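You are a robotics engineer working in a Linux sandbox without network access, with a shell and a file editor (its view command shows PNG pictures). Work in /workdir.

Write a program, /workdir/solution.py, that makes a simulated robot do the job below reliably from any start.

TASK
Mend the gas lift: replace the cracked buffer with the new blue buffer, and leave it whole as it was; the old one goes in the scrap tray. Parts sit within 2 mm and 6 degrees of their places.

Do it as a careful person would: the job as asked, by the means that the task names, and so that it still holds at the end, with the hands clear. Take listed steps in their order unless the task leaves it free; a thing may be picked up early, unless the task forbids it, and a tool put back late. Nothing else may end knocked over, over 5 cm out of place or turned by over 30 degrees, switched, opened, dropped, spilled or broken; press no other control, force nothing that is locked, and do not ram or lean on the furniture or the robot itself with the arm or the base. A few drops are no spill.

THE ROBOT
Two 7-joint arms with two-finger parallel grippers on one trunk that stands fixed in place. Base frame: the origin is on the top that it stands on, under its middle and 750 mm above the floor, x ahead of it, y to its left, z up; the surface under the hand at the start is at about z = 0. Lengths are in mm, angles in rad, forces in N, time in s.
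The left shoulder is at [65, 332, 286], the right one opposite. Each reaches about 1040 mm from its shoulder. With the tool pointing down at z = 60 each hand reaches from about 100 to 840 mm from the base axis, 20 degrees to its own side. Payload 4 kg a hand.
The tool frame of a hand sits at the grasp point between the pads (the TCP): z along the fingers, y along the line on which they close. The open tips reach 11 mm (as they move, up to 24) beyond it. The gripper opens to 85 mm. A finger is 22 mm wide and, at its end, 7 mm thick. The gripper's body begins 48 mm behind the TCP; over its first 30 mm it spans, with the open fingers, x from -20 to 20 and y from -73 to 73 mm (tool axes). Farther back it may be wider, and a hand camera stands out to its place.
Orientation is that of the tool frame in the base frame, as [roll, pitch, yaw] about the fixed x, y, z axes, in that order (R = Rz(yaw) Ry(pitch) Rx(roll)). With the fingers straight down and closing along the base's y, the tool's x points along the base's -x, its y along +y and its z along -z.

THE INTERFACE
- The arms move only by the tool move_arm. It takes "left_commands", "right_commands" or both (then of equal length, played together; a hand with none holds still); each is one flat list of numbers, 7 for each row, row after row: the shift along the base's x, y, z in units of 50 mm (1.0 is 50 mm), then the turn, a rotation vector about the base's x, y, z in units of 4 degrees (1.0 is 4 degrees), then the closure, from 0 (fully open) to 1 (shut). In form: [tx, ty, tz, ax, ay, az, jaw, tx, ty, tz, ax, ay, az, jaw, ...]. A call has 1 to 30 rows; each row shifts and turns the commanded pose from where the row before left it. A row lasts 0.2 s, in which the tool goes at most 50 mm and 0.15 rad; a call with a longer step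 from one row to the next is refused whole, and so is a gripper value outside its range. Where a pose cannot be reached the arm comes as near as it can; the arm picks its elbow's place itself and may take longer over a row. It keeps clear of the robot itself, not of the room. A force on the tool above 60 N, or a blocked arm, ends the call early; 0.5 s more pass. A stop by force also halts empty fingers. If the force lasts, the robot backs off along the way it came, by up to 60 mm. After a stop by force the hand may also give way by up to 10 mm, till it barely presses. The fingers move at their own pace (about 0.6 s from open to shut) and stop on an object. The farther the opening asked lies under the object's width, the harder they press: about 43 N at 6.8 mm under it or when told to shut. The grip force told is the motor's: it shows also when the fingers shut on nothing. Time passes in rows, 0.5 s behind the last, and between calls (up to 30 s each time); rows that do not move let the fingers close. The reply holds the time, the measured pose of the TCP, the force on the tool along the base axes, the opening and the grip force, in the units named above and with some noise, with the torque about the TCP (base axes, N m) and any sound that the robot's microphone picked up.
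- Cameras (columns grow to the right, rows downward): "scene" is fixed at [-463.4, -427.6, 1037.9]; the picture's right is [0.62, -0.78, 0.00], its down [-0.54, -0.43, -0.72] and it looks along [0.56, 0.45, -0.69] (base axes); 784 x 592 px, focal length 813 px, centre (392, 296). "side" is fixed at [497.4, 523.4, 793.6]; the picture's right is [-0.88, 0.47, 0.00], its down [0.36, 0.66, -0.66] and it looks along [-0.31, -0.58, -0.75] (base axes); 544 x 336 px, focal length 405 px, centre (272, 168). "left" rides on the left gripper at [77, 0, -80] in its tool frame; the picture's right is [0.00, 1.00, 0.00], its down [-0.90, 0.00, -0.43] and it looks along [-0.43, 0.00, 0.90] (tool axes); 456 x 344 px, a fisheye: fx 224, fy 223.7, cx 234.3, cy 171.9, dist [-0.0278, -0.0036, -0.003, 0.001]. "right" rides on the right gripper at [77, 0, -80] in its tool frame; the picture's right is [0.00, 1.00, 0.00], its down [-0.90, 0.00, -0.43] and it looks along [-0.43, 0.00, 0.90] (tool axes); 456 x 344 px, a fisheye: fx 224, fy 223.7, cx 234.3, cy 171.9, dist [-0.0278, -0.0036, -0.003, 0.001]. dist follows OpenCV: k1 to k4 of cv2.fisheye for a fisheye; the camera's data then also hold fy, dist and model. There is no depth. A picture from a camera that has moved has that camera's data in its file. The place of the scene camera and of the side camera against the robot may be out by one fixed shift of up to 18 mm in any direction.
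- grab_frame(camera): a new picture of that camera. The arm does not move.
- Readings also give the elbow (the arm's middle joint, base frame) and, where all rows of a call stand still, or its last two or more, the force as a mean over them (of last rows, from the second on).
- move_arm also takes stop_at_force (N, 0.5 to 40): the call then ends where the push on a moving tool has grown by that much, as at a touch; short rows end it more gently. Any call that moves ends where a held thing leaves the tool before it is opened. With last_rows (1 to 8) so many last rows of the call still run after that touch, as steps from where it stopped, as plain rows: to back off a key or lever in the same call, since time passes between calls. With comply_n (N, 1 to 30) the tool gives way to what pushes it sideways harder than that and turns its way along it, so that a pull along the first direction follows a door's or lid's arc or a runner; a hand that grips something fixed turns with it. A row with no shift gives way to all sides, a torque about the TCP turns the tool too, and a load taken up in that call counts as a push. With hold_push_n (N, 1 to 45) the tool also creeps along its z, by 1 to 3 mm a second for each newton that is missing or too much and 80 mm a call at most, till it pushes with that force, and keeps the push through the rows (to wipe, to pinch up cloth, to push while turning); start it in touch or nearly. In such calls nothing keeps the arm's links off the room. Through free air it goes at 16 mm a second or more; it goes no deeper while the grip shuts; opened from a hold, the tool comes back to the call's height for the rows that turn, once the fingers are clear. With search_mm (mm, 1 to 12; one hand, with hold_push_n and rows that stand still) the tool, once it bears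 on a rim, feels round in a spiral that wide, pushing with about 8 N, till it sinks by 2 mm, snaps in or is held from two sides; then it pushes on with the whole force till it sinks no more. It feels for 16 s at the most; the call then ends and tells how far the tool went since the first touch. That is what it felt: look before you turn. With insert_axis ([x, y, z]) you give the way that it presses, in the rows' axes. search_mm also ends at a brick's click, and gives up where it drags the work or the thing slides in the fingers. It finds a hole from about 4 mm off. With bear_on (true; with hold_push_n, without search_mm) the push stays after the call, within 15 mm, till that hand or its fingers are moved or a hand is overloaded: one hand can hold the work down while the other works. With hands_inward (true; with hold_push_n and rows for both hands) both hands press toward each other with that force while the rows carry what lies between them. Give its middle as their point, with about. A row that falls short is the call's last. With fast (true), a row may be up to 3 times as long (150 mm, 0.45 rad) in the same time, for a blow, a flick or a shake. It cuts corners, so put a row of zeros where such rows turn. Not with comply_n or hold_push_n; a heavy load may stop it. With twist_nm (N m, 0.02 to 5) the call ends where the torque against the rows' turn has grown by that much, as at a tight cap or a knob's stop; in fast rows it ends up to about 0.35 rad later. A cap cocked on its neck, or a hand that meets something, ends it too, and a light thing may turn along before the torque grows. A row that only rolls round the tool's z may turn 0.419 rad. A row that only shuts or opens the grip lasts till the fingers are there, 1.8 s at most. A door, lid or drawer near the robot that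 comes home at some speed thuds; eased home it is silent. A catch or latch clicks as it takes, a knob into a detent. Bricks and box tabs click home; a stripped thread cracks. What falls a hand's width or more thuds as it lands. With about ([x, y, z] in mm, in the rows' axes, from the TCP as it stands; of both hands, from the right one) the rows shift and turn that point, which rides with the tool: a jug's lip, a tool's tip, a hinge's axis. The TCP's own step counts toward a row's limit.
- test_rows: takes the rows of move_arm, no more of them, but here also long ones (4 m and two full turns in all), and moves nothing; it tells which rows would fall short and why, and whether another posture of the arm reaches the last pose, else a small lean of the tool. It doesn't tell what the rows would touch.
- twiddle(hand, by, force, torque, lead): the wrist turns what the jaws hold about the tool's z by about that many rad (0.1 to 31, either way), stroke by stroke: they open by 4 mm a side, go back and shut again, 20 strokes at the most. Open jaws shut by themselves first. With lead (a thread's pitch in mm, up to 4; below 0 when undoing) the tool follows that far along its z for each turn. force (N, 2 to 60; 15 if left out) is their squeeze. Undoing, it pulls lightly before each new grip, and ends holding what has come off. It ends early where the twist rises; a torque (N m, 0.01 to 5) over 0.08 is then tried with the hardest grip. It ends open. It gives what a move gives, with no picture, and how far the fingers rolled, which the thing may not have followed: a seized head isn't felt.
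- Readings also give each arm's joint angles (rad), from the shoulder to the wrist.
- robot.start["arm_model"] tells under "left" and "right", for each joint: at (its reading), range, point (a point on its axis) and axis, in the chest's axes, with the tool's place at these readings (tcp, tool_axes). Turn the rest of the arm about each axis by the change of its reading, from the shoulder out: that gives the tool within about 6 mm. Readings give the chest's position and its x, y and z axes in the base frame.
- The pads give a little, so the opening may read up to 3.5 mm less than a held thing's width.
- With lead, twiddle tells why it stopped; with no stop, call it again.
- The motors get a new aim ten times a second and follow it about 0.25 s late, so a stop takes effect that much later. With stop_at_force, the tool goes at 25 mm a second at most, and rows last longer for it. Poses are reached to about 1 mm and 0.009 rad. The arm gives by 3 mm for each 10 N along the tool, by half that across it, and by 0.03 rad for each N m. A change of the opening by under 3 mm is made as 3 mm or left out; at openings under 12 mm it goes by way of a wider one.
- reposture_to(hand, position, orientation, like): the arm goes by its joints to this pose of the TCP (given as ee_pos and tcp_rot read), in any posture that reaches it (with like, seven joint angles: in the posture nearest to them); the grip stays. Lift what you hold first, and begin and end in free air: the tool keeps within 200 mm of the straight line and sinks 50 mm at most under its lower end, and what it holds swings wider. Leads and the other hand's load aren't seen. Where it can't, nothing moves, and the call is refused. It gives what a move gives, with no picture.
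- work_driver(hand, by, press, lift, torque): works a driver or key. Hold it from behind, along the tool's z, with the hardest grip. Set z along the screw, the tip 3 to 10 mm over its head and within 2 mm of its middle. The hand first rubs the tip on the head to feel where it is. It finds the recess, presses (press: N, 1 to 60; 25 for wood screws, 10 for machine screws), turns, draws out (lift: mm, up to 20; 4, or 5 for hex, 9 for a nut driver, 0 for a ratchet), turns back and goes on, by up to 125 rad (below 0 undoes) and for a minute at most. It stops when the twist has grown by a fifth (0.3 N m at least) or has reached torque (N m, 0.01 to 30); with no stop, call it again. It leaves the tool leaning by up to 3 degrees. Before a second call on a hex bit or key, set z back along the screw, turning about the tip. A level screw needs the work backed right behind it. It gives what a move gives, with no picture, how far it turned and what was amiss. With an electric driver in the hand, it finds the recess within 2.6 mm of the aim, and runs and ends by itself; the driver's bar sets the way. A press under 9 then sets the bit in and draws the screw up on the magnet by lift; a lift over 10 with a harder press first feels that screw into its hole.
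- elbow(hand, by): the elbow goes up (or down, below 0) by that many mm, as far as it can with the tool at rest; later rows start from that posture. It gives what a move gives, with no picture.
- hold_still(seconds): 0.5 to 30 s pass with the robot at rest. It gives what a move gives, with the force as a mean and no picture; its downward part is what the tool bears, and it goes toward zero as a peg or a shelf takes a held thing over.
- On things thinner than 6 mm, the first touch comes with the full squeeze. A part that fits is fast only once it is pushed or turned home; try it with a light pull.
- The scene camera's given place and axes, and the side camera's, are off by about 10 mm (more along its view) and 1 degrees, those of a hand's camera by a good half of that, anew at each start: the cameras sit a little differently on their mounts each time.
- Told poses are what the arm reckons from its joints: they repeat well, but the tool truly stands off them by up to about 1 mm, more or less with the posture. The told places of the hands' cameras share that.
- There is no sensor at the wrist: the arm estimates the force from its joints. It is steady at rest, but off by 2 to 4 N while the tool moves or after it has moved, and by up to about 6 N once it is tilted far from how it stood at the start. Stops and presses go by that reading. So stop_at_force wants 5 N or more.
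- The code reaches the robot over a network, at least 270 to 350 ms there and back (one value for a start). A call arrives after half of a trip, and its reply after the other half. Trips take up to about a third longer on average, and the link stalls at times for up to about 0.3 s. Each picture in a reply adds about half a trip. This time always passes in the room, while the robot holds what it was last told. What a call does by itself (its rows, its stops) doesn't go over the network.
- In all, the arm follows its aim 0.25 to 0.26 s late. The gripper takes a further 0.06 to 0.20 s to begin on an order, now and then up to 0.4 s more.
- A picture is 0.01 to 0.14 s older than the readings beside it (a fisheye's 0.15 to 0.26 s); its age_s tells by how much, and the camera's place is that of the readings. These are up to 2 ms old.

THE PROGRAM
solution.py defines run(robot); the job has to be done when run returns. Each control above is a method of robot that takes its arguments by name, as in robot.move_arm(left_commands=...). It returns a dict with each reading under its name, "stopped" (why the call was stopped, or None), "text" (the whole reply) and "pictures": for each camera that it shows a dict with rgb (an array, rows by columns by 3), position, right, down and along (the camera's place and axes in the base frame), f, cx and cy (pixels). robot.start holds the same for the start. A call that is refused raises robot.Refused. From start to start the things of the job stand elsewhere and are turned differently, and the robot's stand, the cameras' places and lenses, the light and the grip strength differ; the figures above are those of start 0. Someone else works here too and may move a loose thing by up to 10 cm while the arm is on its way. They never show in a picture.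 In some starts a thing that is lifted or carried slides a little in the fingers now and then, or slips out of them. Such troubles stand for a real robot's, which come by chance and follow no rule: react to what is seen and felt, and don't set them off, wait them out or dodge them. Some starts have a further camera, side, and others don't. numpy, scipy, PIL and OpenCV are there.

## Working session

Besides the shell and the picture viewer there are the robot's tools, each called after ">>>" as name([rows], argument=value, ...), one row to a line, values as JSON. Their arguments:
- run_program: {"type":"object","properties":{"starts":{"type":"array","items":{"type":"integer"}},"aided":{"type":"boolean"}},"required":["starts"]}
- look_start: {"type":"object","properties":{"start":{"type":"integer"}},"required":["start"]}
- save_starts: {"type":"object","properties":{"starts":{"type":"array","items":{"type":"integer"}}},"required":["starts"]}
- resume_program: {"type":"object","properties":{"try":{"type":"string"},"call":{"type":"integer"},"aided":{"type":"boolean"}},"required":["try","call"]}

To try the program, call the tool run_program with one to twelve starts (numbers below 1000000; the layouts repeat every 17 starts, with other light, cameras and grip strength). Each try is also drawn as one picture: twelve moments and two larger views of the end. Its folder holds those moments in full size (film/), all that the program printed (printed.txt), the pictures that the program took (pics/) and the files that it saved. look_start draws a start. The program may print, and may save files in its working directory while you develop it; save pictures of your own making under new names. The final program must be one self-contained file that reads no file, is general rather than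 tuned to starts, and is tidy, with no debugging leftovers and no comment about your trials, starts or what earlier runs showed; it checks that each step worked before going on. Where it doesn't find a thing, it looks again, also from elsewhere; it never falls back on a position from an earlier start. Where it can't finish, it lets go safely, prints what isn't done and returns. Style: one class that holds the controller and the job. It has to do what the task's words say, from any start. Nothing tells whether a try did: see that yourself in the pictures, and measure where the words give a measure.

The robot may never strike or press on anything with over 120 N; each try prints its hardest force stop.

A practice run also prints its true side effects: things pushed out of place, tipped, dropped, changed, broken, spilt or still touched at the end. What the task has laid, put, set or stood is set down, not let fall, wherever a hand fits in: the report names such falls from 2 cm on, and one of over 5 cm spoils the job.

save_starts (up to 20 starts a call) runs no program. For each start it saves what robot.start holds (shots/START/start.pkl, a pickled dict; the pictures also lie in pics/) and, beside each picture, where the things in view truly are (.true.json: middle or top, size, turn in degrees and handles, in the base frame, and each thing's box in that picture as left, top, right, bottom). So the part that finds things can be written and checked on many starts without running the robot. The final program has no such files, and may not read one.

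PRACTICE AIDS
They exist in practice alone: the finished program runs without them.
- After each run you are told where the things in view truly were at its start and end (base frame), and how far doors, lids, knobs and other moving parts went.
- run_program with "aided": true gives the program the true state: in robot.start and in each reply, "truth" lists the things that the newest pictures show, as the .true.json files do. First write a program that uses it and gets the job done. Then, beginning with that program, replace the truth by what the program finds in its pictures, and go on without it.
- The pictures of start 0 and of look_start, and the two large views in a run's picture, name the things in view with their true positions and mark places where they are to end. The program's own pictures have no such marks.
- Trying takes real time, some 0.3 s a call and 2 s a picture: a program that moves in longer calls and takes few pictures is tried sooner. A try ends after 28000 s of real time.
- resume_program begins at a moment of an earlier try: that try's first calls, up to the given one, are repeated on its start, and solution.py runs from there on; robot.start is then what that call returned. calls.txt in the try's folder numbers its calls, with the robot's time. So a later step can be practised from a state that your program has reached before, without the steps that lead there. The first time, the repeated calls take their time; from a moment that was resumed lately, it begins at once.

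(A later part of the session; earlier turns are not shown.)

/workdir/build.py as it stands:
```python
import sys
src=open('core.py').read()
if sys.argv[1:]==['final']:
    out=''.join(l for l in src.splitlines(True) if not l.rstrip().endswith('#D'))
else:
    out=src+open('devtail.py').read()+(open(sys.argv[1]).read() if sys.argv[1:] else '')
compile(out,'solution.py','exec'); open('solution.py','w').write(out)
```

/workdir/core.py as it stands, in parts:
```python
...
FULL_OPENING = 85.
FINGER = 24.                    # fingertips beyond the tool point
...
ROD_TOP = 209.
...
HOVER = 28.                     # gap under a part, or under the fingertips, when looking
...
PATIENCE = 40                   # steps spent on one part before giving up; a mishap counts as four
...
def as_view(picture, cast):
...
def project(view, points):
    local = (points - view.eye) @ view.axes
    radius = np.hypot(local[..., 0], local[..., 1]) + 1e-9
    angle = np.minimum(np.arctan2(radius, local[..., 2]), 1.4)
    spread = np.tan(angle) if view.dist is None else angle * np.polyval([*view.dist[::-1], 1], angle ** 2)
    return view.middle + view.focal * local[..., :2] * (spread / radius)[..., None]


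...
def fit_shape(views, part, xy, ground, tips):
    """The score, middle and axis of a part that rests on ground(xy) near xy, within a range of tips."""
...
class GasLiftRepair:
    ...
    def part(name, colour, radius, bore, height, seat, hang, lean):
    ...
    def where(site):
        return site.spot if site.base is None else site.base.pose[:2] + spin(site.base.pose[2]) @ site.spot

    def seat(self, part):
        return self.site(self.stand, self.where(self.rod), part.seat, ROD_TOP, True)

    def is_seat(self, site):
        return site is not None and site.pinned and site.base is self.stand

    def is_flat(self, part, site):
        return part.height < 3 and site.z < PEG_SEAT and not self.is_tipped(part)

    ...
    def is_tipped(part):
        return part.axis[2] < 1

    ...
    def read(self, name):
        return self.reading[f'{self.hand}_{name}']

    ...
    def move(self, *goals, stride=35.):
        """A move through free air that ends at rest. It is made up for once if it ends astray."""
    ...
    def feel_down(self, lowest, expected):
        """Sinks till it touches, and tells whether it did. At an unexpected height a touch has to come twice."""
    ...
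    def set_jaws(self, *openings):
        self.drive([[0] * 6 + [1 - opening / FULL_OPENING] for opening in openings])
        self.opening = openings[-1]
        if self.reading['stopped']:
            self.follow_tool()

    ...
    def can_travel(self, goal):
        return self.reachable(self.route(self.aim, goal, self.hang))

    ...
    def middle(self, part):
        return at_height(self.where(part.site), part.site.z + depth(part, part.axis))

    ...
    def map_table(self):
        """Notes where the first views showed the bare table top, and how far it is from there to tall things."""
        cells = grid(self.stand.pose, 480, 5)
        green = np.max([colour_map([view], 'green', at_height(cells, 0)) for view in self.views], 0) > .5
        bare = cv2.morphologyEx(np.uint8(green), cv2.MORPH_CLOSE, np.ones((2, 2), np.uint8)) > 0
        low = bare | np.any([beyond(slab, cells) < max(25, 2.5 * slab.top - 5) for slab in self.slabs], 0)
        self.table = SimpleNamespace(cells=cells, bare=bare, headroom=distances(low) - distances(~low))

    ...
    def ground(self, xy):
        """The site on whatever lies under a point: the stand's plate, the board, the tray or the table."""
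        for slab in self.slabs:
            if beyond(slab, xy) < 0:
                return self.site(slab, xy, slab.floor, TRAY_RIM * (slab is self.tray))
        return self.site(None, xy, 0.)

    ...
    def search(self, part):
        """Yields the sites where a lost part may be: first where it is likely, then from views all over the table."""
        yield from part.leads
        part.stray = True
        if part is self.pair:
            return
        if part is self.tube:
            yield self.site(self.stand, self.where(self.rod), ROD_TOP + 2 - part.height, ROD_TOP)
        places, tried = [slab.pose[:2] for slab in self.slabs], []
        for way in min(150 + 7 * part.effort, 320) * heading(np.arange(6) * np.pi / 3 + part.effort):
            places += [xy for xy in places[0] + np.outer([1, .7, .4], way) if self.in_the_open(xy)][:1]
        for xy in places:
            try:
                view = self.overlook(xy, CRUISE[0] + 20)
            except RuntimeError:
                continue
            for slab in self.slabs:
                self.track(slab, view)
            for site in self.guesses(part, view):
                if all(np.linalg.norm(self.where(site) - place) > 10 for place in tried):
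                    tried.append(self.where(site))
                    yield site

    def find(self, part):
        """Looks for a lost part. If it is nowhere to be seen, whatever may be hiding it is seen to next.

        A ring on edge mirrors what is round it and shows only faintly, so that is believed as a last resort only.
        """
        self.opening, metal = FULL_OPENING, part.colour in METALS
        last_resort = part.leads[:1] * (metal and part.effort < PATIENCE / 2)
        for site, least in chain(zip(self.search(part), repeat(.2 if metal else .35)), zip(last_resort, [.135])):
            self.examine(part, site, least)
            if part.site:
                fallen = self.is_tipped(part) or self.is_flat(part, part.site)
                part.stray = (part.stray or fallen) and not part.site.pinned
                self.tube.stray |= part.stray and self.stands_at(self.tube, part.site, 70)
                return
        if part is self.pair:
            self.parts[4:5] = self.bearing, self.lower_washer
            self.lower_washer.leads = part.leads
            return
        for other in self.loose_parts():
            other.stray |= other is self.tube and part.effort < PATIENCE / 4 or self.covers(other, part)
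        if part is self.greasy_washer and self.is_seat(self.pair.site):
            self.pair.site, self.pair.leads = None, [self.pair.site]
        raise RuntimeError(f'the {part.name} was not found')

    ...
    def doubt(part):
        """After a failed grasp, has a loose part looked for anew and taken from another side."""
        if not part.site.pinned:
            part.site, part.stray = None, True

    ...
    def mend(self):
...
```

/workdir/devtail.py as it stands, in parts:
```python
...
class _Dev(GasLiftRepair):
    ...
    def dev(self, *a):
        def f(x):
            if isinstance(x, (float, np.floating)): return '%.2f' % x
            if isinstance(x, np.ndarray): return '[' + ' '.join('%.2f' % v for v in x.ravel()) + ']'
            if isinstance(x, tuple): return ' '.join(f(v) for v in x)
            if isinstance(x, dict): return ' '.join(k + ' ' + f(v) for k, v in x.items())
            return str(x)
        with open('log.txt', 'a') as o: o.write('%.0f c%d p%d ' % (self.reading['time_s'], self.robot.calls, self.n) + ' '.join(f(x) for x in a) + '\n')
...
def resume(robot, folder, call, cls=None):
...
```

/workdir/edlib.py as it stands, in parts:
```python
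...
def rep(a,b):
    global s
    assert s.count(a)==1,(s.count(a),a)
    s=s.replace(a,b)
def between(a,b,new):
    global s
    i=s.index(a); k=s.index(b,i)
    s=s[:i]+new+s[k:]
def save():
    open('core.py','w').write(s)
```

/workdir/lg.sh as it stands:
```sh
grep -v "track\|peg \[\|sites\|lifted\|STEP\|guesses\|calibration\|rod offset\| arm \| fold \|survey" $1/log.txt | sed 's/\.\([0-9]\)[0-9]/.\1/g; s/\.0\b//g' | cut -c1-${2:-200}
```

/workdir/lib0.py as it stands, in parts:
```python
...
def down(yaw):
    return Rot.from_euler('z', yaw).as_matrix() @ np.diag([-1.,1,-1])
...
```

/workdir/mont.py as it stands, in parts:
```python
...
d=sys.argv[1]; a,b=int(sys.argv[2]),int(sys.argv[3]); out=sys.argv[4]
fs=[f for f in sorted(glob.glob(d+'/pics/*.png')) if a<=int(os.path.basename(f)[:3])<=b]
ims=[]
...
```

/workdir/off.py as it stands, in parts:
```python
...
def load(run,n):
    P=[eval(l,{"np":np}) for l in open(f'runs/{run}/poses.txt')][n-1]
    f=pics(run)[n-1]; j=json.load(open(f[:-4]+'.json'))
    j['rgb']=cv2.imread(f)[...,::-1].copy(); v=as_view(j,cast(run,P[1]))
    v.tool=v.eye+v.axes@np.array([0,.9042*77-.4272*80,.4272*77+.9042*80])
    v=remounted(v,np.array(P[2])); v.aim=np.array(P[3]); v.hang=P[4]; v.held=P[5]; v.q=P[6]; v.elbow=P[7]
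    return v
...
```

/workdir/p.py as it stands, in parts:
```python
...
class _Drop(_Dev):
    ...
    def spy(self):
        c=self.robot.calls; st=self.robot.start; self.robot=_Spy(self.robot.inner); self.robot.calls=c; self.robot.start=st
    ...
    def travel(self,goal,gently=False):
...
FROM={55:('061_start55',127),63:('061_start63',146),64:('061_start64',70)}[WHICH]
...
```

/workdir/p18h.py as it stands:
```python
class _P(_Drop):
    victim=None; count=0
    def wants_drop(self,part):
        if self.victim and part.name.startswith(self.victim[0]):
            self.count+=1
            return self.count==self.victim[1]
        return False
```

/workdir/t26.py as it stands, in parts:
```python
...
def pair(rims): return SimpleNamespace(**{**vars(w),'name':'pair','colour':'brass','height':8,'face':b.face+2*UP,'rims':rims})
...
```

View /workdir/m83.png

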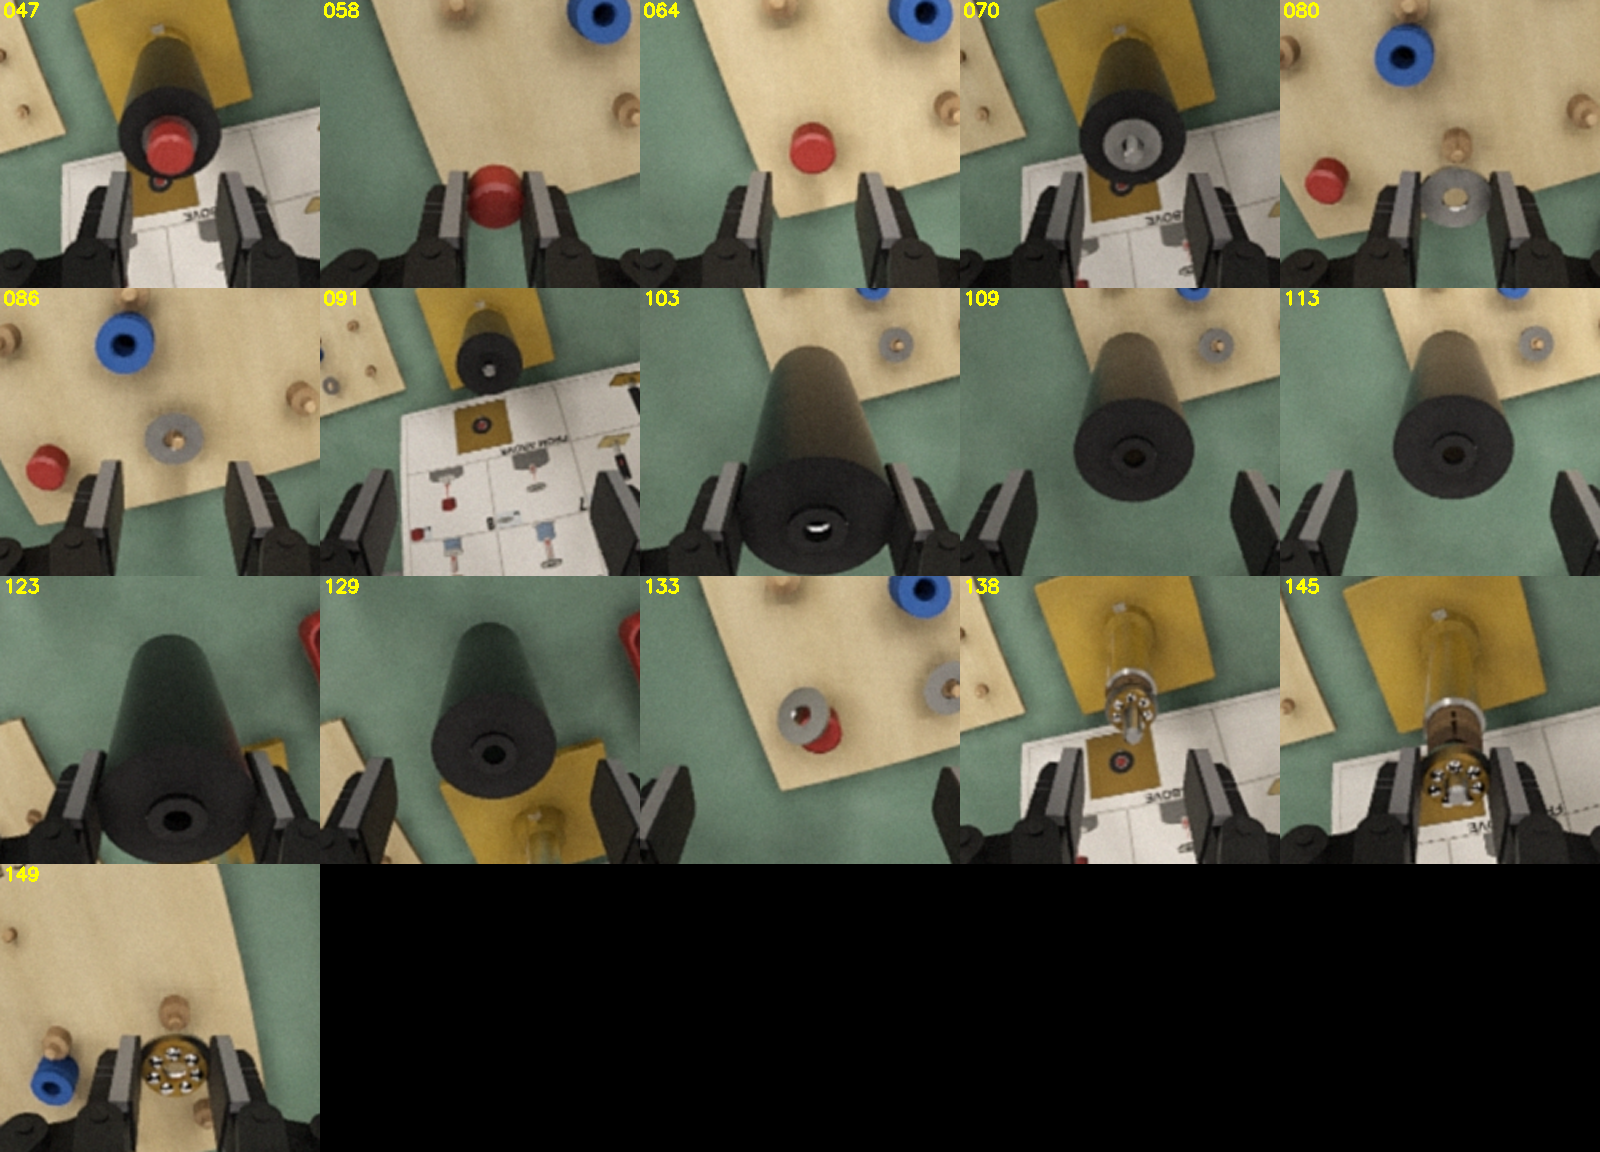

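View /workdir/m88.png

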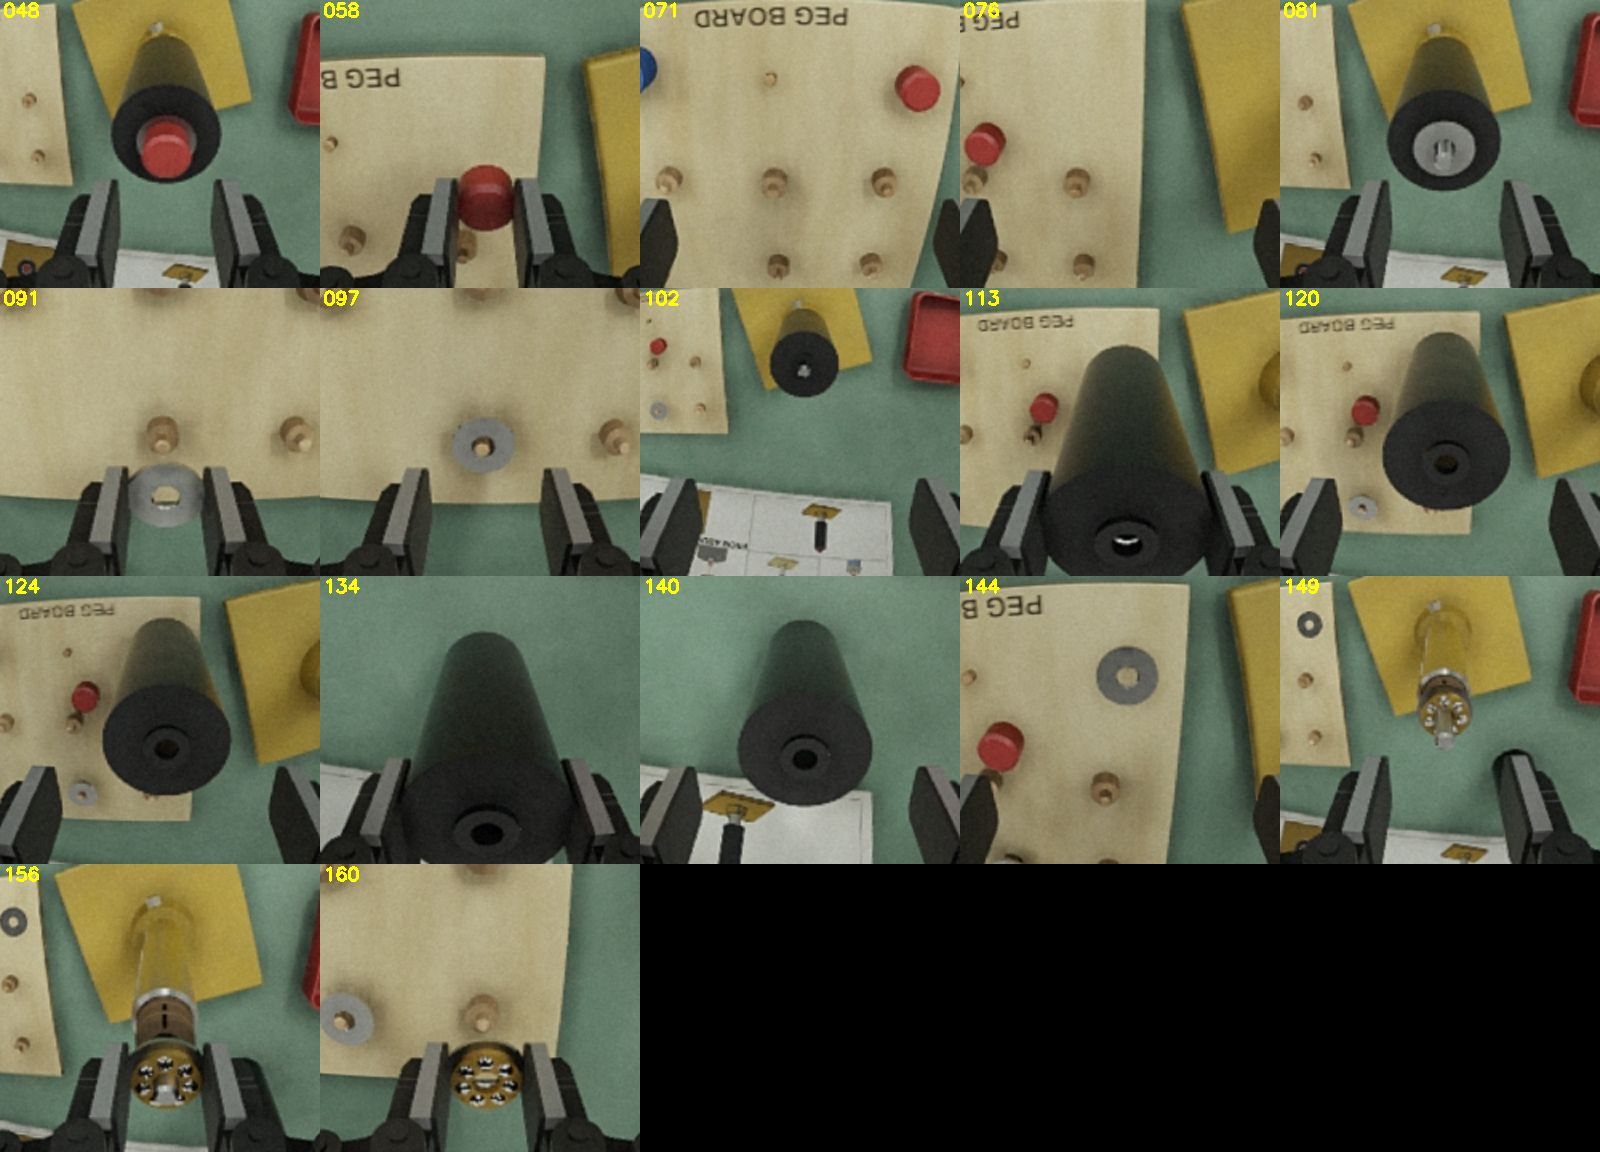

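```bash
cd /workdir && cat devtail.py; cat edlib.py; grep -n "def examine" -A28 core.py; grep -n "def pick" -A48 core.py
```

```text
import pickle
np.set_printoptions(precision=2, suppress=True, linewidth=200)
class _Counting:
    def __init__(self, robot):
        self.inner, self.calls, self.start, self.Refused = robot, 0, robot.start, robot.Refused
    def __getattr__(self, name):
        def call(**kw):
            self.calls += 1
            return getattr(self.inner, name)(**kw)
        return call
class _Dev(GasLiftRepair):
    n = 0
    def __init__(self, robot):
        super().__init__(_Counting(robot))
    def dev(self, *a):
        def f(x):
            if isinstance(x, (float, np.floating)): return '%.2f' % x
            if isinstance(x, np.ndarray): return '[' + ' '.join('%.2f' % v for v in x.ravel()) + ']'
            if isinstance(x, tuple): return ' '.join(f(v) for v in x)
            if isinstance(x, dict): return ' '.join(k + ' ' + f(v) for k, v in x.items())
            return str(x)
        with open('log.txt', 'a') as o: o.write('%.0f c%d p%d ' % (self.reading['time_s'], self.robot.calls, self.n) + ' '.join(f(x) for x in a) + '\n')
    def dev_picture(self):
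        self.n += 1
        with open('poses.txt', 'a') as o: o.write(repr((self.n, self.hand, self.mount.tolist(), self.aim.tolist(), float(self.hang), self.held.name if self.held else None, self.read('joint angles'), self.read('elbow'))) + '\n')
    def dev_text(self):
        for l in self.reading['text'].split('\n'):
            if not l.startswith(('left_', 'right_', 'chest', 'time_s', 'left joints', 'right joints', 'stops so far')) and 'as much as was asked' not in l and l.strip(): self.dev('TEXT', l[:160])
    def dev_save(self):
        if not getattr(self, 'saved', False):
            pickle.dump(({k: v for k, v in dict(self.robot.start).items() if k != 'pictures'}, self.views), open('first.pkl', 'wb'))
            self.saved = True
        with open('states.pkl', 'ab') as o:
            pickle.dump((self.robot.calls, {k: (dict(v) if k == 'reading' else v) for k, v in vars(self).items() if k not in ('robot', 'views', 'saved', 'n', 'until', 'holds', 'table')}), o)
    def next_step(self):
        self.dev_save(); step = super().next_step()
        self.dev('STEP', step[0].name if step else None)
        return step
    def truth(self, *names):
        r = self.robot.grab_frame(camera=self.hand); self.dev_picture()
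        return [(t['name'], t.get('centre'), t.get('tilt')) for t in r.get('truth', []) if any(n in t['name'] for n in names)]
def resume(robot, folder, call, cls=None):
    cls = cls or _Dev; j = cls.__new__(cls); j.robot = _Counting(robot); j.robot.calls = call
    j.robot.start, j.views = pickle.load(open(f'/workdir/runs/{folder}/first.pkl', 'rb'))
    with open(f'/workdir/runs/{folder}/states.pkl', 'rb') as f:
        while True:
            c, state = pickle.load(f)
            if c == call: break
    vars(j).update(state)
    if not hasattr(j,'posture'): j.posture=[eval(l,{'np':np}) for l in open(f'/workdir/runs/{folder}/poses.txt')][6][6]
    return upgrade(j)
def run(robot):
    j = _Dev(robot); j.run(); j.dev('END')
def upgrade(j):
    """Bring a state pickled by an older version up to date."""
    j.slabs = j.stand, j.board, j.tray
    for slab, floor in zip(j.slabs, (PLATE_TOP, BOARD_TOP, TRAY_FLOOR)): slab.floor = floor
    j.random = np.random.default_rng(0); j.grip = getattr(j, 'grip', None)
    for p in j.parts:
        for k, v in dict(axis=UP, stray=False, effort=0, bore=PARTS.get(p.name,(0,0,5.))[2]).items(): vars(p).setdefault(k, v)
    if not hasattr(j, 'pair'):
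        j.bearing, j.lower_washer = j.parts[4:6]; j.pair = j.stacked(j.bearing, j.lower_washer)
        if j.is_seat(j.bearing.site) and j.is_seat(j.lower_washer.site): j.parts[4:6] = [j.pair]
    if not hasattr(j, 'home'): j.home = np.r_[j.stand.pose[:2], 265, j.work_yaw, 0]
    if not getattr(j, 'table', None): j.map_table()
    return j
s=open('core.py').read()
def rep(a,b):
    global s
    assert s.count(a)==1,(s.count(a),a)
    s=s.replace(a,b)
def between(a,b,new):
    global s
    i=s.index(a); k=s.index(b,i)
    s=s[:i]+new+s[k:]
def save():
    open('core.py','w').write(s)
1062:    def examine(self, part, site, least):
1063-        """Looks closely for a part at about a site. Notes where it is and how it lies, if it scores least there."""
1064-        xy, z = self.where(site), max(site.top, site.z + part.height) + FINGER + HOVER
1065-        metal, upright_only, views = part.colour in METALS, site.z > 50 or part is self.pair, []
1066-        if upright_only or metal or part is self.tube:
1067-            views = [self.overlook(xy, z)]
1068-            if site.pinned:
1069-                self.track(site.base, views[0])
1070-            part.site, part.axis = self.sight(part, site, views[0]), UP
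1071-            if upright_only or part.site and not self.is_flat(part, site):
1072-                return
1073-        views = views * metal + [self.overlook(xy + 55 * heading(self.work_yaw + side * np.pi / 2), max(z, 100))
1074-                                 for side in ((-1, 0, 1) if metal else (-1, 1))]
1075-        tips = [(0, 0), (.3 if metal else np.pi / 2, np.pi / 2)] + [(1.15, 1.5)] * (part is self.tube)
1076-        fits = [fit_shape(views, part, xy, self.floors, tip) for tip in tips]
1077-        score, middle, axis = fits[np.argmax([fit[0] - doubt for fit, doubt in zip(fits, (0, .025, .125))])]
1078-        self.dev('shape', part.name, np.array([fit[0] for fit in fits]), middle, axis)  #D
1079-        site = self.ground(middle[:2])
1080-        if metal and axis[2] == 1:
1081-            part.site = part.site or self.sight(part, site, views[0])
1082-        elif score > least:
1083-            part.axis = axis if part.bore else axis * self.closed_way(part, middle, axis, views)
1084-            part.site = self.site(site.base, middle[:2], middle[2] - depth(part, axis), site.top)
1085-
1086-    def closed_way(self, part, middle, axis, views):
1087-        """1 if an axis points to the closed end of the cap or the tube, else -1."""
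1088-        if axis[2] == 1:
1089-            first, other = np.mean([openness(view, part, middle, axis) for view in views]), 1
1090-        else:
1225:    def pick(self, part, pose):
1226-        """Grips a part and lifts it. A flat washer often escapes; it is then left for another try."""
1227-        width, flat = self.grip_at(part, pose).width, self.is_flat(part, part.site)
1228-        self.opening = self.opening_for(width)
1229-        self.travel(pose + self.lift_at(part, part.site) * RISE, part.stray)
1230-        view = self.look() if part.stray else self.look_at(part.site)
1231-        site, part.leads = part.site, [part.site]
1232-        if not self.is_tipped(part):
1233-            site = part.site = self.sight(part, site, view)
1234-        if site is None:
1235-            raise RuntimeError(f'the {part.name} is not where it was')
1236-        pose = self.grasp_pose(part, *pose[3:])
1237-        offset = [0, np.median(self.jaw_middles)]
1238-        above = np.r_[pose[:2] + (self.aim - np.r_[view.tool, 0, 0])[:2] - spin(pose[3]) @ offset, self.aim[2:]]
1239-        self.play(self.steps([above - 8 * RISE], 10))
1240-        if self.feel_down(pose[2] - 3 * flat, [pose[2] - 2 * (not flat)]):
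1241-            if self.aim[2] > pose[2] + 3:
1242-                self.doubt(part)
1243-                raise RuntimeError(f'something is in the way of the {part.name}')
1244-            self.play([self.aim + (-1 if flat else 1.3) * RISE])
1245-        self.set_jaws(*np.repeat(width + np.array([3, -1, -5] if flat else [6, 2.5, -1, -7]),
1246-                                 [2, 2, 4] if flat else [2, 2, 3, 4]))
1247-        self.dev('grip', part.name, self.read('width'), self.read('finger_force'), self.read('force'), self.read('ee_pos') - pose[:3], offset)  #D
1248-        too_wide = self.read('width') > width + 1.5
1249-        if too_wide or self.read('width') < max(width - 3.5, self.opening + 2):
1250-            if flat:
1251-                self.set_jaws(*[self.opening_for(width)] * 3)
1252-                self.move(above, stride=10)
1253-                return
1254-            part.trim = np.clip(part.trim + (.9 if too_wide else -.9), -1.8, 1.8)
1255-            self.doubt(part)
1256-            raise RuntimeError(f'the {part.name} was not gripped')
1257-        self.grip = self.grip_at(part, np.r_[pose[:2], self.aim[2:]])
1258-        self.held, self.hang, part.site, part.leads = part, self.aim[2] - site.z, None, [site]
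1259-        self.lift(part, site)
1260-
1261-    @staticmethod
1262-    def doubt(part):
1263-        """After a failed grasp, has a loose part looked for anew and taken from another side."""
1264-        if not part.site.pinned:
1265-            part.site, part.stray = None, True
1266-
1267-    def lift(self, part, site):
1268-        """Lifts the gripped part off its site. If the cracked buffer clings to it, it is set back for another try."""
1269-        start = self.aim
1270-        self.play(self.steps([start + 16 * RISE], 1 if part is self.cap else 2))
1271-        self.dev('lifted', self.read('force'), self.read('ee_pos') - self.aim[:3])  #D
1272-        on_buffer = site.z == self.lower_washer.seat and self.is_seat(self.old_buffer.site)
1273-        if on_buffer and part.effort < PATIENCE / 4 and not self.buffer_stays():
```

```bash
cd /workdir && cat > ed1.py <<'E'
from edlib import *
rep('''        """Looks closely for a part at about a site. Notes where it is and how it lies, if it scores least there."""
''','''        """Looks closely for a part at about a site. Notes where it is and how it lies, if it scores least there.

        One view doesn't tell how high a loose washer lies, whether on the cap or beside it; that takes several.
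        """
''')
rep('''            if upright_only or part.site and not self.is_flat(part, site):
                return
''','''            if upright_only or part.site and (site.pinned or part.colour != 'steel'):
                return
''')
rep('''        site = self.ground(middle[:2])
        if metal and axis[2] == 1:
''','''        if part.colour == 'steel' and not site.pinned and not self.is_flat(part, site):
            level, perched, _ = fit_shape(views, part, xy, lambda _: site.z, tips[0])
            self.dev('perched', level, perched, part.site is not None)  #D
            if level > score - .025 and (part.site or level > least):
                part.site = self.site(site.base, perched[:2], site.z)
                return
            part.site = None
        site = self.ground(middle[:2])
        if metal and axis[2] == 1:
''')
rep('''        if site is None:
            raise RuntimeError(f'the {part.name} is not where it was')
''','''        if site is None:
            self.doubt(part)
            raise RuntimeError(f'the {part.name} is not where it was')
''')
rep('''        if not part.site.pinned:
            part.site, part.stray = None, True
''','''        if not part.leads[0].pinned:
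            part.site, part.stray = None, True
''')
save()
E
python3 ed1.py; grep -n "def plan" -A12 core.py; sh lg.sh runs/067_start72 170 | sed -n 1,90p
```

```text
783:    def plan(self, part, targets):
784-        """The target, and the poses at both ends, of the easiest way to bring a part to one of the targets.
785-
786-        A part that has fallen over is turned toward upright on the way, if there is room for that. One that has
787-        strayed may be graspable from some sides only, so each try comes from another side.
788-        """
789-        plans, sides = [], self.random.uniform(-1.5, 1.5, 2)
790-        pick_yaw, put_yaw = self.work_yaw + sides * [part.stray, self.is_tipped(part)]
791-        for yaws, lean, turn in self.holds(part):
792-            starts, grip = [(0, None)] * 2, self.grip
793-            if not self.held:
794-                poses = [self.grasp_pose(part, yaw, lean) for yaw in yaws]
795-                grip = self.grip_at(part, poses[0])
49 c34 p8 sight new buffer 9 [-1.5 -2.8] 0.6 1
49 c35 p8 plan cap 0 [389.4 -167 225.5 1.5 0] [396.4 -346.4 35.5 1.5 0]
55 c38 p9 sight cap seat [-0.4 -0.4] 0.4 1
63 c41 p9 grip cap 20 31.6 [-1.1, 0.4, 2] [-0.3 0.2 0.3] [0, np.float64(0)]
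67 c42 p9 TEXT heard: pop
73 c46 p10 in hand cap -1.9 0.4 0.1 20
78 c48 p10 touch [4.3]
80 c49 p10 touch [4.3]
84 c52 p11 sight cap 9 [1.7 0.7] 0.5 1
84 c53 p11 plan top washer 0 [389.6 -166.8 216.5 1.5 0] [527.6 -306.3 38.5 1.5 0]
90 c56 p12 sight top washer seat [0 0.4] 0.6 1
98 c59 p12 grip top washer 26 26.7 [-0.1, -0.2, 0.9] [-0.1 0.3 0.4] [0, np.float64(0.2865072864142453)]
107 c64 p13 in hand top washer 0.5 0 0.3 26
113 c66 p13 touch [-6.5 0.5]
113 c66 p13 down 0 0.5 -6.5 [-0.9, -1.6, -0.1]
118 c69 p14 sight top washer 18 [0.7 -0.2] 0.3 1
118 c70 p14 plan tube 0 [389.4 -166.6 192 1.5 0] [398.1 -345.5 136 1.5 0]
124 c73 p15 sight tube seat [0.3 0.4] 0.6 1
139 c77 p15 grip tube 49.9 28.8 [-1, -1, 0.6] [0.1 0.2 0.1] [0, np.float64(0.0803164675973249)]
150 c82 p16 in hand tube 1.5 -0.2 0.3 49.9
156 c84 p16 touch [0.6]
158 c85 p16 TEXT heard: thud
160 c87 p17 sight tube 9 [0.3 -0.2] 0.5 1
160 c88 p17 plan tube 0 [399.1 -345.6 136 1.5 0] [289.6 -447.3 127 1.5 0]
163 c91 p18 sight tube 9 [-0.2 -0.2] 0.5 1
172 c94 p18 grip tube 49.9 28.6 [-0.7, -0.7, 1.4] [0.4 0.7 -0.1] [0, np.float64(0.09015823379866244)]
180 c99 p19 in hand tube 2 -0.4 0.2 49.9
185 c101 p19 touch [0.1]
190 c104 p20 sight tube 0 [0 -0.2] 0.5 1
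195 c108 p21 sight upper washer 23 [0.4 -0.1] 0.4 1
195 c109 p21 plan bearing on the lower washer 0 [389.4 -166.8 199.5 1.5 0] [438.8 -310.5 37.5 1.5 0]
200 c112 p22 sight bearing on the lower washer seat [-0.6 -1.5] 0.1 0.5
200 c112 p22 not seen
200 c112 p22 MISHAP the bearing on the lower washer is not where it was 36.8 [389.4 -166.8 256.5 1.5 0]
211 c123 p25 sight bearing on the lower washer seat [-0.6 -1.3] 0.1 0.7
211 c123 p25 not seen
214 c127 p26 sight bearing on the lower washer seat [-0.8 -1.5] 0.1 0.7
214 c127 p26 not seen
257 c163 p35 MISHAP the bearing was not found 85.1 [546.5 -154.4 280 1.5 0]
264 c170 p37 plan tube 0 [289.6 -447.5 127 2.4 0] [409.6 -527.3 127 1.5 0]
274 c174 p38 sight tube 0 [-0.5 -0.7] 0.4 1
282 c177 p38 grip tube 49.7 28.9 [-0.3, 0.3, 1.1] [-1 -0.2 0.4] [0, np.float64(0)]
291 c182 p39 in hand tube 1.5 0.1 0.2 49.7
296 c184 p39 touch [0.3]
304 c190 p40 sight tube 0 [0.5 -1.5] 0.6 1
310 c194 p41 sight lower washer seat [-0.8 -1.5] 0.1 0
310 c194 p41 not seen
358 c234 p51 sight lower washer seat [-0.3 -1.3] 0.1 0
358 c234 p51 not seen
358 c234 p51 MISHAP the lower washer was not found 85.1 [387.4 -146.3 261 1.5 0]
363 c241 p53 plan tube 0 [410.1 -528.8 127 2.5 0] [289.6 -447.3 127 1.5 0]
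372 c245 p54 sight tube 0 [-1.1 -0.3] 0.4 0.9
380 c248 p54 grip tube 49.7 28.5 [-0.2, -1.3, 0.9] [0.4 -0 -0.2] [0, np.float64(0.09015823379866244)]
389 c253 p55 in hand tube 2.5 0.1 0.2 49.7
395 c255 p55 touch [-0.2]
402 c261 p56 sight tube 0 [0 -1.3] 0.6 1
447 c297 p65 MISHAP the bearing was not found 85.1 [214.8 -113.8 280 2.1 0]
460 c305 p66 REPOSTURED [-0.4 0.3 -1.2 1.5 0.3 1.5 -2.4] [-0.4 0.4 -1.3 1.7 0.4 1.2 -2.6]
462 c308 p67 plan tube 0 [289.6 -448.6 127 2.2 0] [409.6 -527.3 127 1.5 0]
472 c312 p68 sight tube 0 [-0.4 0] 0.4 1
479 c315 p68 grip tube 49.7 28.9 [-1.8, 1.1, 1.2] [-0.1 0.1 0.1] [0, np.float64(0.0803164675973249)]
488 c320 p69 in hand tube 1.8 -0.4 0.2 49.7
494 c322 p69 touch [0.3]
501 c328 p70 sight tube 0 [-0.7 -2.2] 0.6 1
507 c332 p71 sight lower washer seat [-1.1 -1.5] 0.1 0
507 c332 p71 not seen
528 c348 p75 sight lower washer 0 [-2.9 7.8] 0 0.2
528 c348 p75 not seen
540 c362 p78 shape lower washer [0 0] [-26.8 116.6 13] [-0.4 -0.9 0]
579 c390 p85 sight lower washer seat [-1.1 -1.5] 0.1 0
579 c390 p85 not seen
579 c390 p85 MISHAP the lower washer was not found 85.1 [390.7 -146.6 261 1.5 0]
593 c398 p86 REPOSTURED [-0.4 0.3 -1.2 1.5 0.3 1.5 -2.4] [-0.4 0.4 -1.3 1.7 0.4 1.2 -2.6]
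595 c401 p87 plan tube 0 [408.8 -529.5 127 2.5 0] [289.6 -447.3 127 1.5 0]
605 c405 p88 sight tube 0 [-0.7 -0.2] 0.4 1
612 c408 p88 grip tube 49.7 27.8 [-0.6, 0.2, 0.4] [-0.7 0.7 0.4] [0, np.float64(0.09015823379866244)]
621 c413 p89 in hand tube 1.7 0.1 0.2 49.7
627 c415 p89 touch [0.4]
634 c421 p90 sight tube 0 [0 -2.2] 0.6 1
681 c457 p99 MISHAP the bearing was not found 85.1 [578 -211.6 280 1.5 0]
687 c464 p101 plan tube 0 [289.6 -449.5 127 0.8 0] [409.6 -527.3 127 1.5 0]
697 c468 p102 sight tube 0 [0.7 0.2] 0.5 1
705 c471 p102 grip tube 49.9 28.6 [-0.4, -0.4, 1.3] [-0 0.3 0.4] [0, np.float64(0.0803164675973249)]
713 c476 p103 in hand tube 0.5 -0.3 0.3 49.9
718 c478 p103 touch [0.5]
725 c484 p104 sight tube 0 [0.2 -1.5] 0.6 1
731 c488 p105 sight lower washer seat [-0.1 -1.5] 0.1 0
731 c488 p105 not seen
779 c528 p115 sight lower washer seat [-1.5 -1.5] 0.1 0
779 c528 p115 not seen
```

```bash
cd /workdir && cat > mont2.py <<'E'
import sys,glob,cv2,numpy as np,os,json
from core import as_view,project
d=sys.argv[1]; P=np.array(eval(sys.argv[2]),float); out=sys.argv[3]; a,b=int(sys.argv[4]),int(sys.argv[5])
ims=[]
for f in sorted(glob.glob(d+'/pics/*.png')):
    n=int(os.path.basename(f).split('_')[0])
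    if not a<=n<=b: continue
    j=json.load(open(f[:-4]+'.json')); j['rgb']=cv2.imread(f)
    if j['rgb'].shape[1]!=456: continue
    v=as_view(j,np.float32([1,1,1])); u=project(v,P); r=np.linalg.norm(P-v.eye)
    if not(20<u[0]<436 and 20<u[1]<250) or r>260: continue
    h=224*30/r
    M=np.array([[2*h/260,0,u[0]-h],[0,2*h/260,u[1]-h]])
    im=cv2.warpAffine(j['rgb'],M,(260,260),flags=cv2.INTER_CUBIC|cv2.WARP_INVERSE_MAP)
    cv2.putText(im,'%d'%n,(3,16),0,.6,(0,255,255),2); ims.append(im)
ims=ims[:18]
while len(ims)%6: ims.append(ims[0]*0)
cv2.imwrite(out,np.vstack([np.hstack(ims[i:i+6]) for i in range(0,len(ims),6)])); print(len(ims))
E
python3 mont2.py runs/067_start72 "[389.4,-166.8,200]" m72.png 80 400; grep -l "bearing on the lower washer is not where" runs/*/printed.txt; ls runs | wc -l
```

```text
18
runs/067_start72/printed.txt
257
```

View /workdir/m72.png

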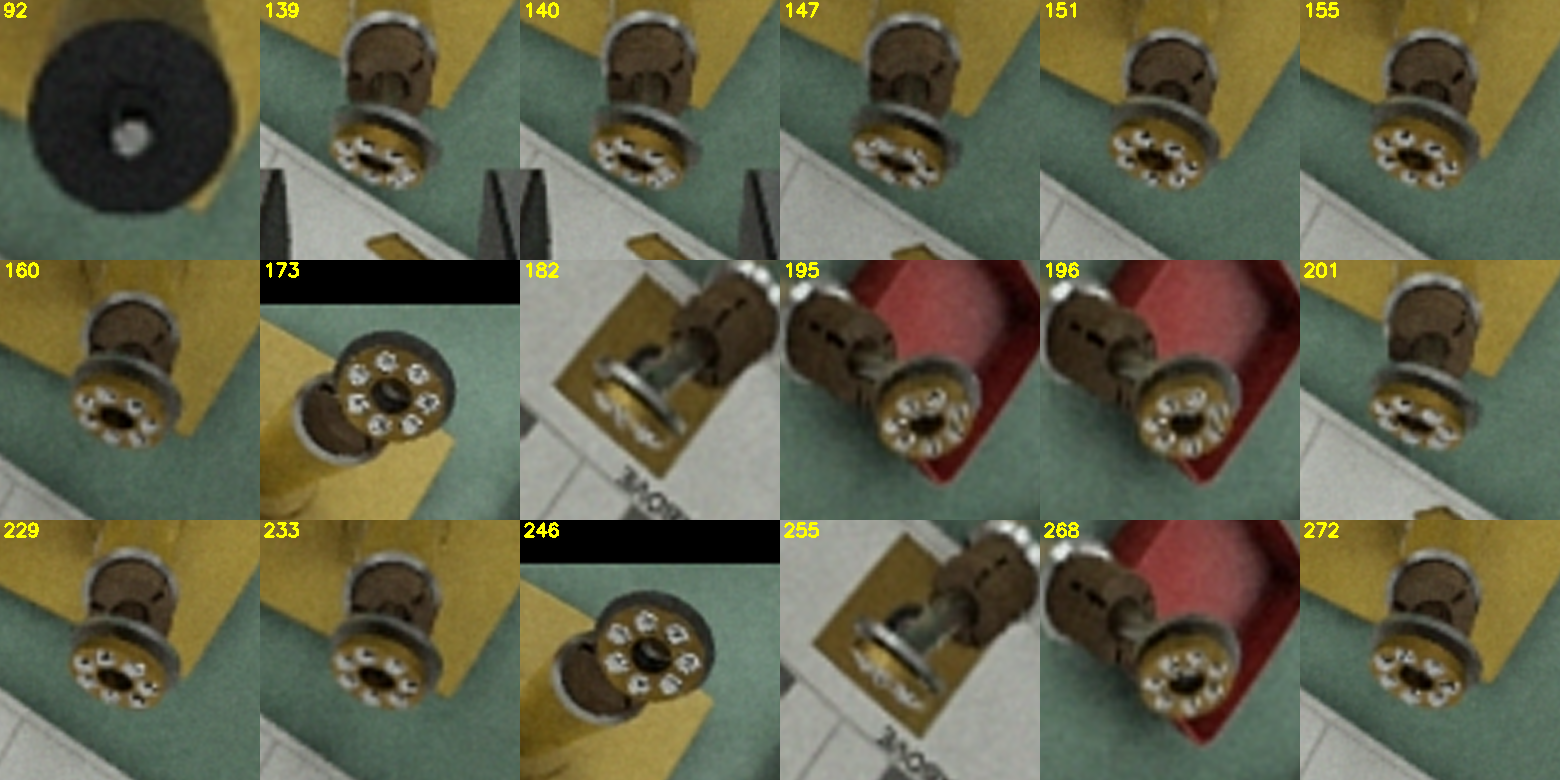

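```bash
cd /workdir && cat > ed2.py <<'E'
from edlib import *
rep('''        yield from part.leads
        part.stray = True
        if part is self.pair:
            return
''','''        yield from part.leads
        part.stray = True
        if part is self.pair:
            self.centre_on_rod(part)
            yield self.seat(part)
            return
''')
rep('''    def find(self, part):
''','''    def centre_on_rod(self, part):
        """Squeezes round the rod's tip from two sides, so that a ring that sits cocked there slides down."""
        width = 2 * part.radius
        for yaws in ([0], [-np.pi / 2, np.pi / 2]):
            pose = min((np.r_[self.where(self.rod), ROD_TOP + FINGER + 16, self.work_yaw + yaw, 0] for yaw in yaws),
                       key=self.strain)
            self.opening = width + 18
            if self.can_travel(pose):
                self.travel(pose)
                if not self.feel_down(pose[2] - 30, []):
                    self.set_jaws(*np.repeat(width + np.array([8, 4, 0, 4, 18]), 3))
                self.move(pose, stride=12)
        self.opening = FULL_OPENING

    def find(self, part):
''')
rep('''        pick_yaw, put_yaw = self.work_yaw + sides * [part.stray, self.is_tipped(part)]
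''','''        awkward = part.effort > PATIENCE / 4
        pick_yaw, put_yaw = self.work_yaw + sides * [part.stray or awkward, self.is_tipped(part) or awkward]
''')
rep('''        A part that has fallen over is turned toward upright on the way, if there is room for that. One that has
        strayed may be graspable from some sides only, so each try comes from another side.
''','''        A part that has fallen over is turned toward upright on the way, if there is room for that. One that has
        strayed or given trouble may be graspable from some sides only, so each try comes from another side.
''')
save()
E
python3 ed2.py; grep -n "STEP" runs/067_start72/log.txt | sed -n 1,14p
cat > p20.py <<'E'
def run(robot):
    j=resume(robot,*FROM,_P); j.spy(); j.victim=None; j.map_table()
    j.until=lambda: j.pair.site is not None and not j.is_seat(j.pair.site) or j.pair not in j.parts
    try: j.mend()
    except RuntimeError as e: print(e)
    j.dev('END')
E
(cat pdrop.py p18h.py; echo "FROM=('067_start72',112)"; cat p20.py) > p.py; python3 build.py p.py
```

```text
15:49 c34 p8 STEP cap
29:84 c52 p11 STEP top washer
41:118 c69 p14 STEP tube
53:160 c87 p17 STEP tube
63:190 c104 p20 STEP upper washer
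65:195 c108 p21 STEP bearing on the lower washer
71:200 c113 p23 STEP bearing on the lower washer
75:207 c119 p24 STEP bearing on the lower washer
82:214 c127 p26 STEP bearing
123:257 c164 p36 STEP tube
127:264 c169 p37 STEP tube
135:301 c186 p39 STEP tube
137:304 c190 p40 STEP lower washer
184:358 c235 p52 STEP tube
```

```bash
cd /workdir && (cat pdrop.py p18h.py; echo "FROM=('067_start72',119)"; cat p20.py) > p.py; python3 build.py p.py; sed -n 112,121p runs/067_start72/calls.txt
```

```text
112 200.6 s grab_frame
113 201.2 s grab_frame
114 203.4 s move_arm
115 205.1 s move_arm
116 205.4 s test_rows
117 205.8 s test_rows
118 207.4 s move_arm
119 207.8 s grab_frame
120 208.6 s test_rows
121 208.9 s test_rows
```

>>> resume_program(try="067_start72", call=119, aided=true)

```text
start 72: the program ran to its end; ended at 251 s after 25 calls; force stops 0; side effects: none; picture: runs/069_start72/film.png
truly, at the start (base frame, mm): gas lift stand middle [389.0, -167.0, 105.0], turned -33.0 degrees; blue buffer middle [472.0, -416.0, 18.0], turned -71.0 degrees; outer tube middle [389.0, -167.0, 130.0], turned -33.0 degrees; thrust washer middle [389.0, -167.0, 197.0], turned -33.0 degrees; retaining cap middle [389.0, -167.0, 206.0], turned -33.0 degrees; scrap top [203.0, -123.0, 4.0], turned -38.0 degrees; gas lift leaflet middle [525.0, 16.0, 133.0], turned -43.0 degrees
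truly, at the end (base frame, mm): gas lift stand middle [389.0, -167.0, 105.0], turned -33.0 degrees; blue buffer middle [473.0, -416.0, 18.0], turned -71.0 degrees; thrust washer middle [390.0, -167.0, 206.0], turned -28.0 degrees; ball bearing middle [392.0, -164.0, 209.0], turned -33.0 degrees; thrust washer middle [398.0, -346.0, 24.0], turned -34.0 degrees; outer tube middle [289.0, -449.0, 66.0], turned -33.0 degrees; thrust washer middle [528.0, -308.0, 19.0], turned -33.0 degrees; retaining cap middle [398.0, -345.0, 16.0], turned -33.0 degrees; cracked buffer middle [389.0, -167.0, 171.0], turned -38.0 degrees; scrap top [203.0, -123.0, 4.0], turned -38.0 degrees; gas lift leaflet middle [525.0, 16.0, 133.0], turned -43.0 degrees; scrap tray middle [203.0, -123.0, 15.0], turned -38.0 degrees; peg board middle [485.0, -350.0, 13.0], turned -45.0 degrees
```

```bash
cd /workdir && cat runs/069_start72/log.txt | cut -c1-200; python3 mont2.py runs/069_start72 "[389.4,-166.8,200]" m72.png 0 400
```

```text
207 c119 p0 STEP bearing on the lower washer
211 c123 p1 track stand [-0.02 0.02 0.00] 0.89
211 c123 p1 sight bearing on the lower washer seat [-0.75 -1.55] 0.21 0.71
211 c123 p1 not seen
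211 c123 p1 EXAM bearing on the lower washer [389.37 -166.70] -> None TRUE [([390.0, -167.0, 206.0], 36), ([398.0, -346.0, 24.0], 0), ([528.0, -308.0, 19.0], 0)]
245 c139 p2 track stand [0.16 -0.05 0.00] 0.89
245 c139 p2 sight bearing on the lower washer seat [-0.55 -1.35] 0.19 0.70
245 c139 p2 not seen
245 c139 p2 EXAM bearing on the lower washer [389.54 -166.75] -> None TRUE [([390.0, -167.0, 206.0], 36), ([398.0, -346.0, 24.0], 0), ([528.0, -308.0, 19.0], 0)]
248 c143 p3 track stand [0.03 0.00 -0.00] 0.89
248 c143 p3 sight bearing on the lower washer seat [-0.55 -1.35] 0.17 0.47
248 c143 p3 not seen
248 c143 p3 EXAM bearing on the lower washer [389.57 -166.75] -> None TRUE [([390.0, -167.0, 206.0], 36), ([398.0, -346.0, 24.0], 0), ([528.0, -308.0, 19.0], 0)]
251 c144 p3 END
6
```

View /workdir/m72.png

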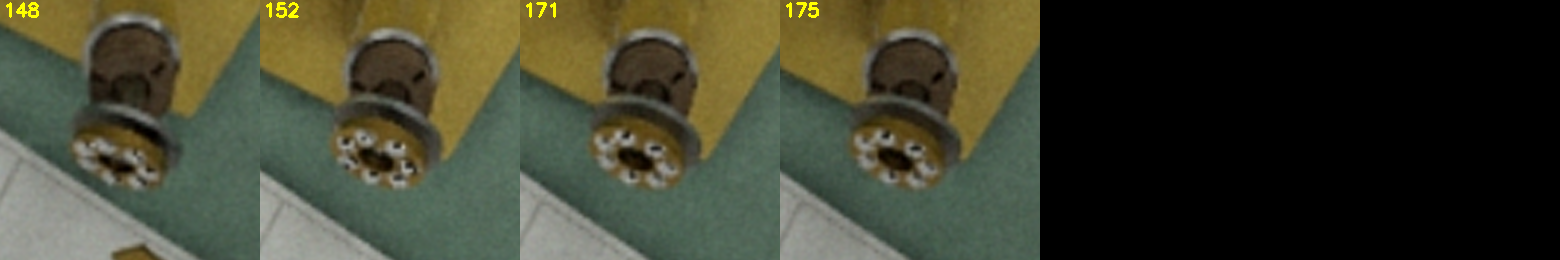

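```bash
cd /workdir && cat > ed3.py <<'E'
from edlib import *
between('''    def centre_on_rod(self, part):''','''    def find(self, part):''','''    def level_on_rod(self):
        """Pushes lightly down on the rod's tip with shut fingers, so that a ring that sits cocked there slides down."""
        self.opening = 0.
        pose = np.r_[self.where(self.rod), ROD_TOP + FINGER + HOVER, self.work_yaw, 0]
        self.travel(pose)
        self.feel_down(ROD_TOP + FINGER + 1, [])
        self.dev('levelled', self.aim, self.read('force'))  #D
        self.move(pose, stride=12)
        self.opening = FULL_OPENING

''')
rep('self.centre_on_rod(part)','self.level_on_rod()')
save()
E
python3 ed3.py; python3 build.py p.py
```

```text
(no output)
```

>>> resume_program(try="067_start72", call=119, aided=true)

```text
start 72: the program ran to its end; ended at 227 s after 18 calls; force stops 0; side effects: none; picture: runs/070_start72/film.png
truly, at the start (base frame, mm): gas lift stand middle [389.0, -167.0, 105.0], turned -33.0 degrees; blue buffer middle [472.0, -416.0, 18.0], turned -71.0 degrees; outer tube middle [389.0, -167.0, 130.0], turned -33.0 degrees; thrust washer middle [389.0, -167.0, 197.0], turned -33.0 degrees; retaining cap middle [389.0, -167.0, 206.0], turned -33.0 degrees; scrap top [203.0, -123.0, 4.0], turned -38.0 degrees; gas lift leaflet middle [525.0, 16.0, 133.0], turned -43.0 degrees
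truly, at the end (base frame, mm): gas lift stand middle [389.0, -167.0, 105.0], turned -33.0 degrees; blue buffer middle [473.0, -416.0, 18.0], turned -71.0 degrees; thrust washer middle [390.0, -167.0, 206.0], turned -27.0 degrees; ball bearing middle [392.0, -164.0, 209.0], turned -33.0 degrees; thrust washer middle [398.0, -346.0, 24.0], turned -34.0 degrees; outer tube middle [289.0, -449.0, 66.0], turned -33.0 degrees; thrust washer middle [528.0, -308.0, 19.0], turned -33.0 degrees; retaining cap middle [398.0, -345.0, 16.0], turned -33.0 degrees; cracked buffer middle [389.0, -167.0, 171.0], turned -38.0 degrees; scrap top [203.0, -123.0, 4.0], turned -38.0 degrees; gas lift leaflet middle [525.0, 16.0, 133.0], turned -43.0 degrees; scrap tray middle [203.0, -123.0, 15.0], turned -38.0 degrees; peg board middle [485.0, -350.0, 13.0], turned -45.0 degrees
```

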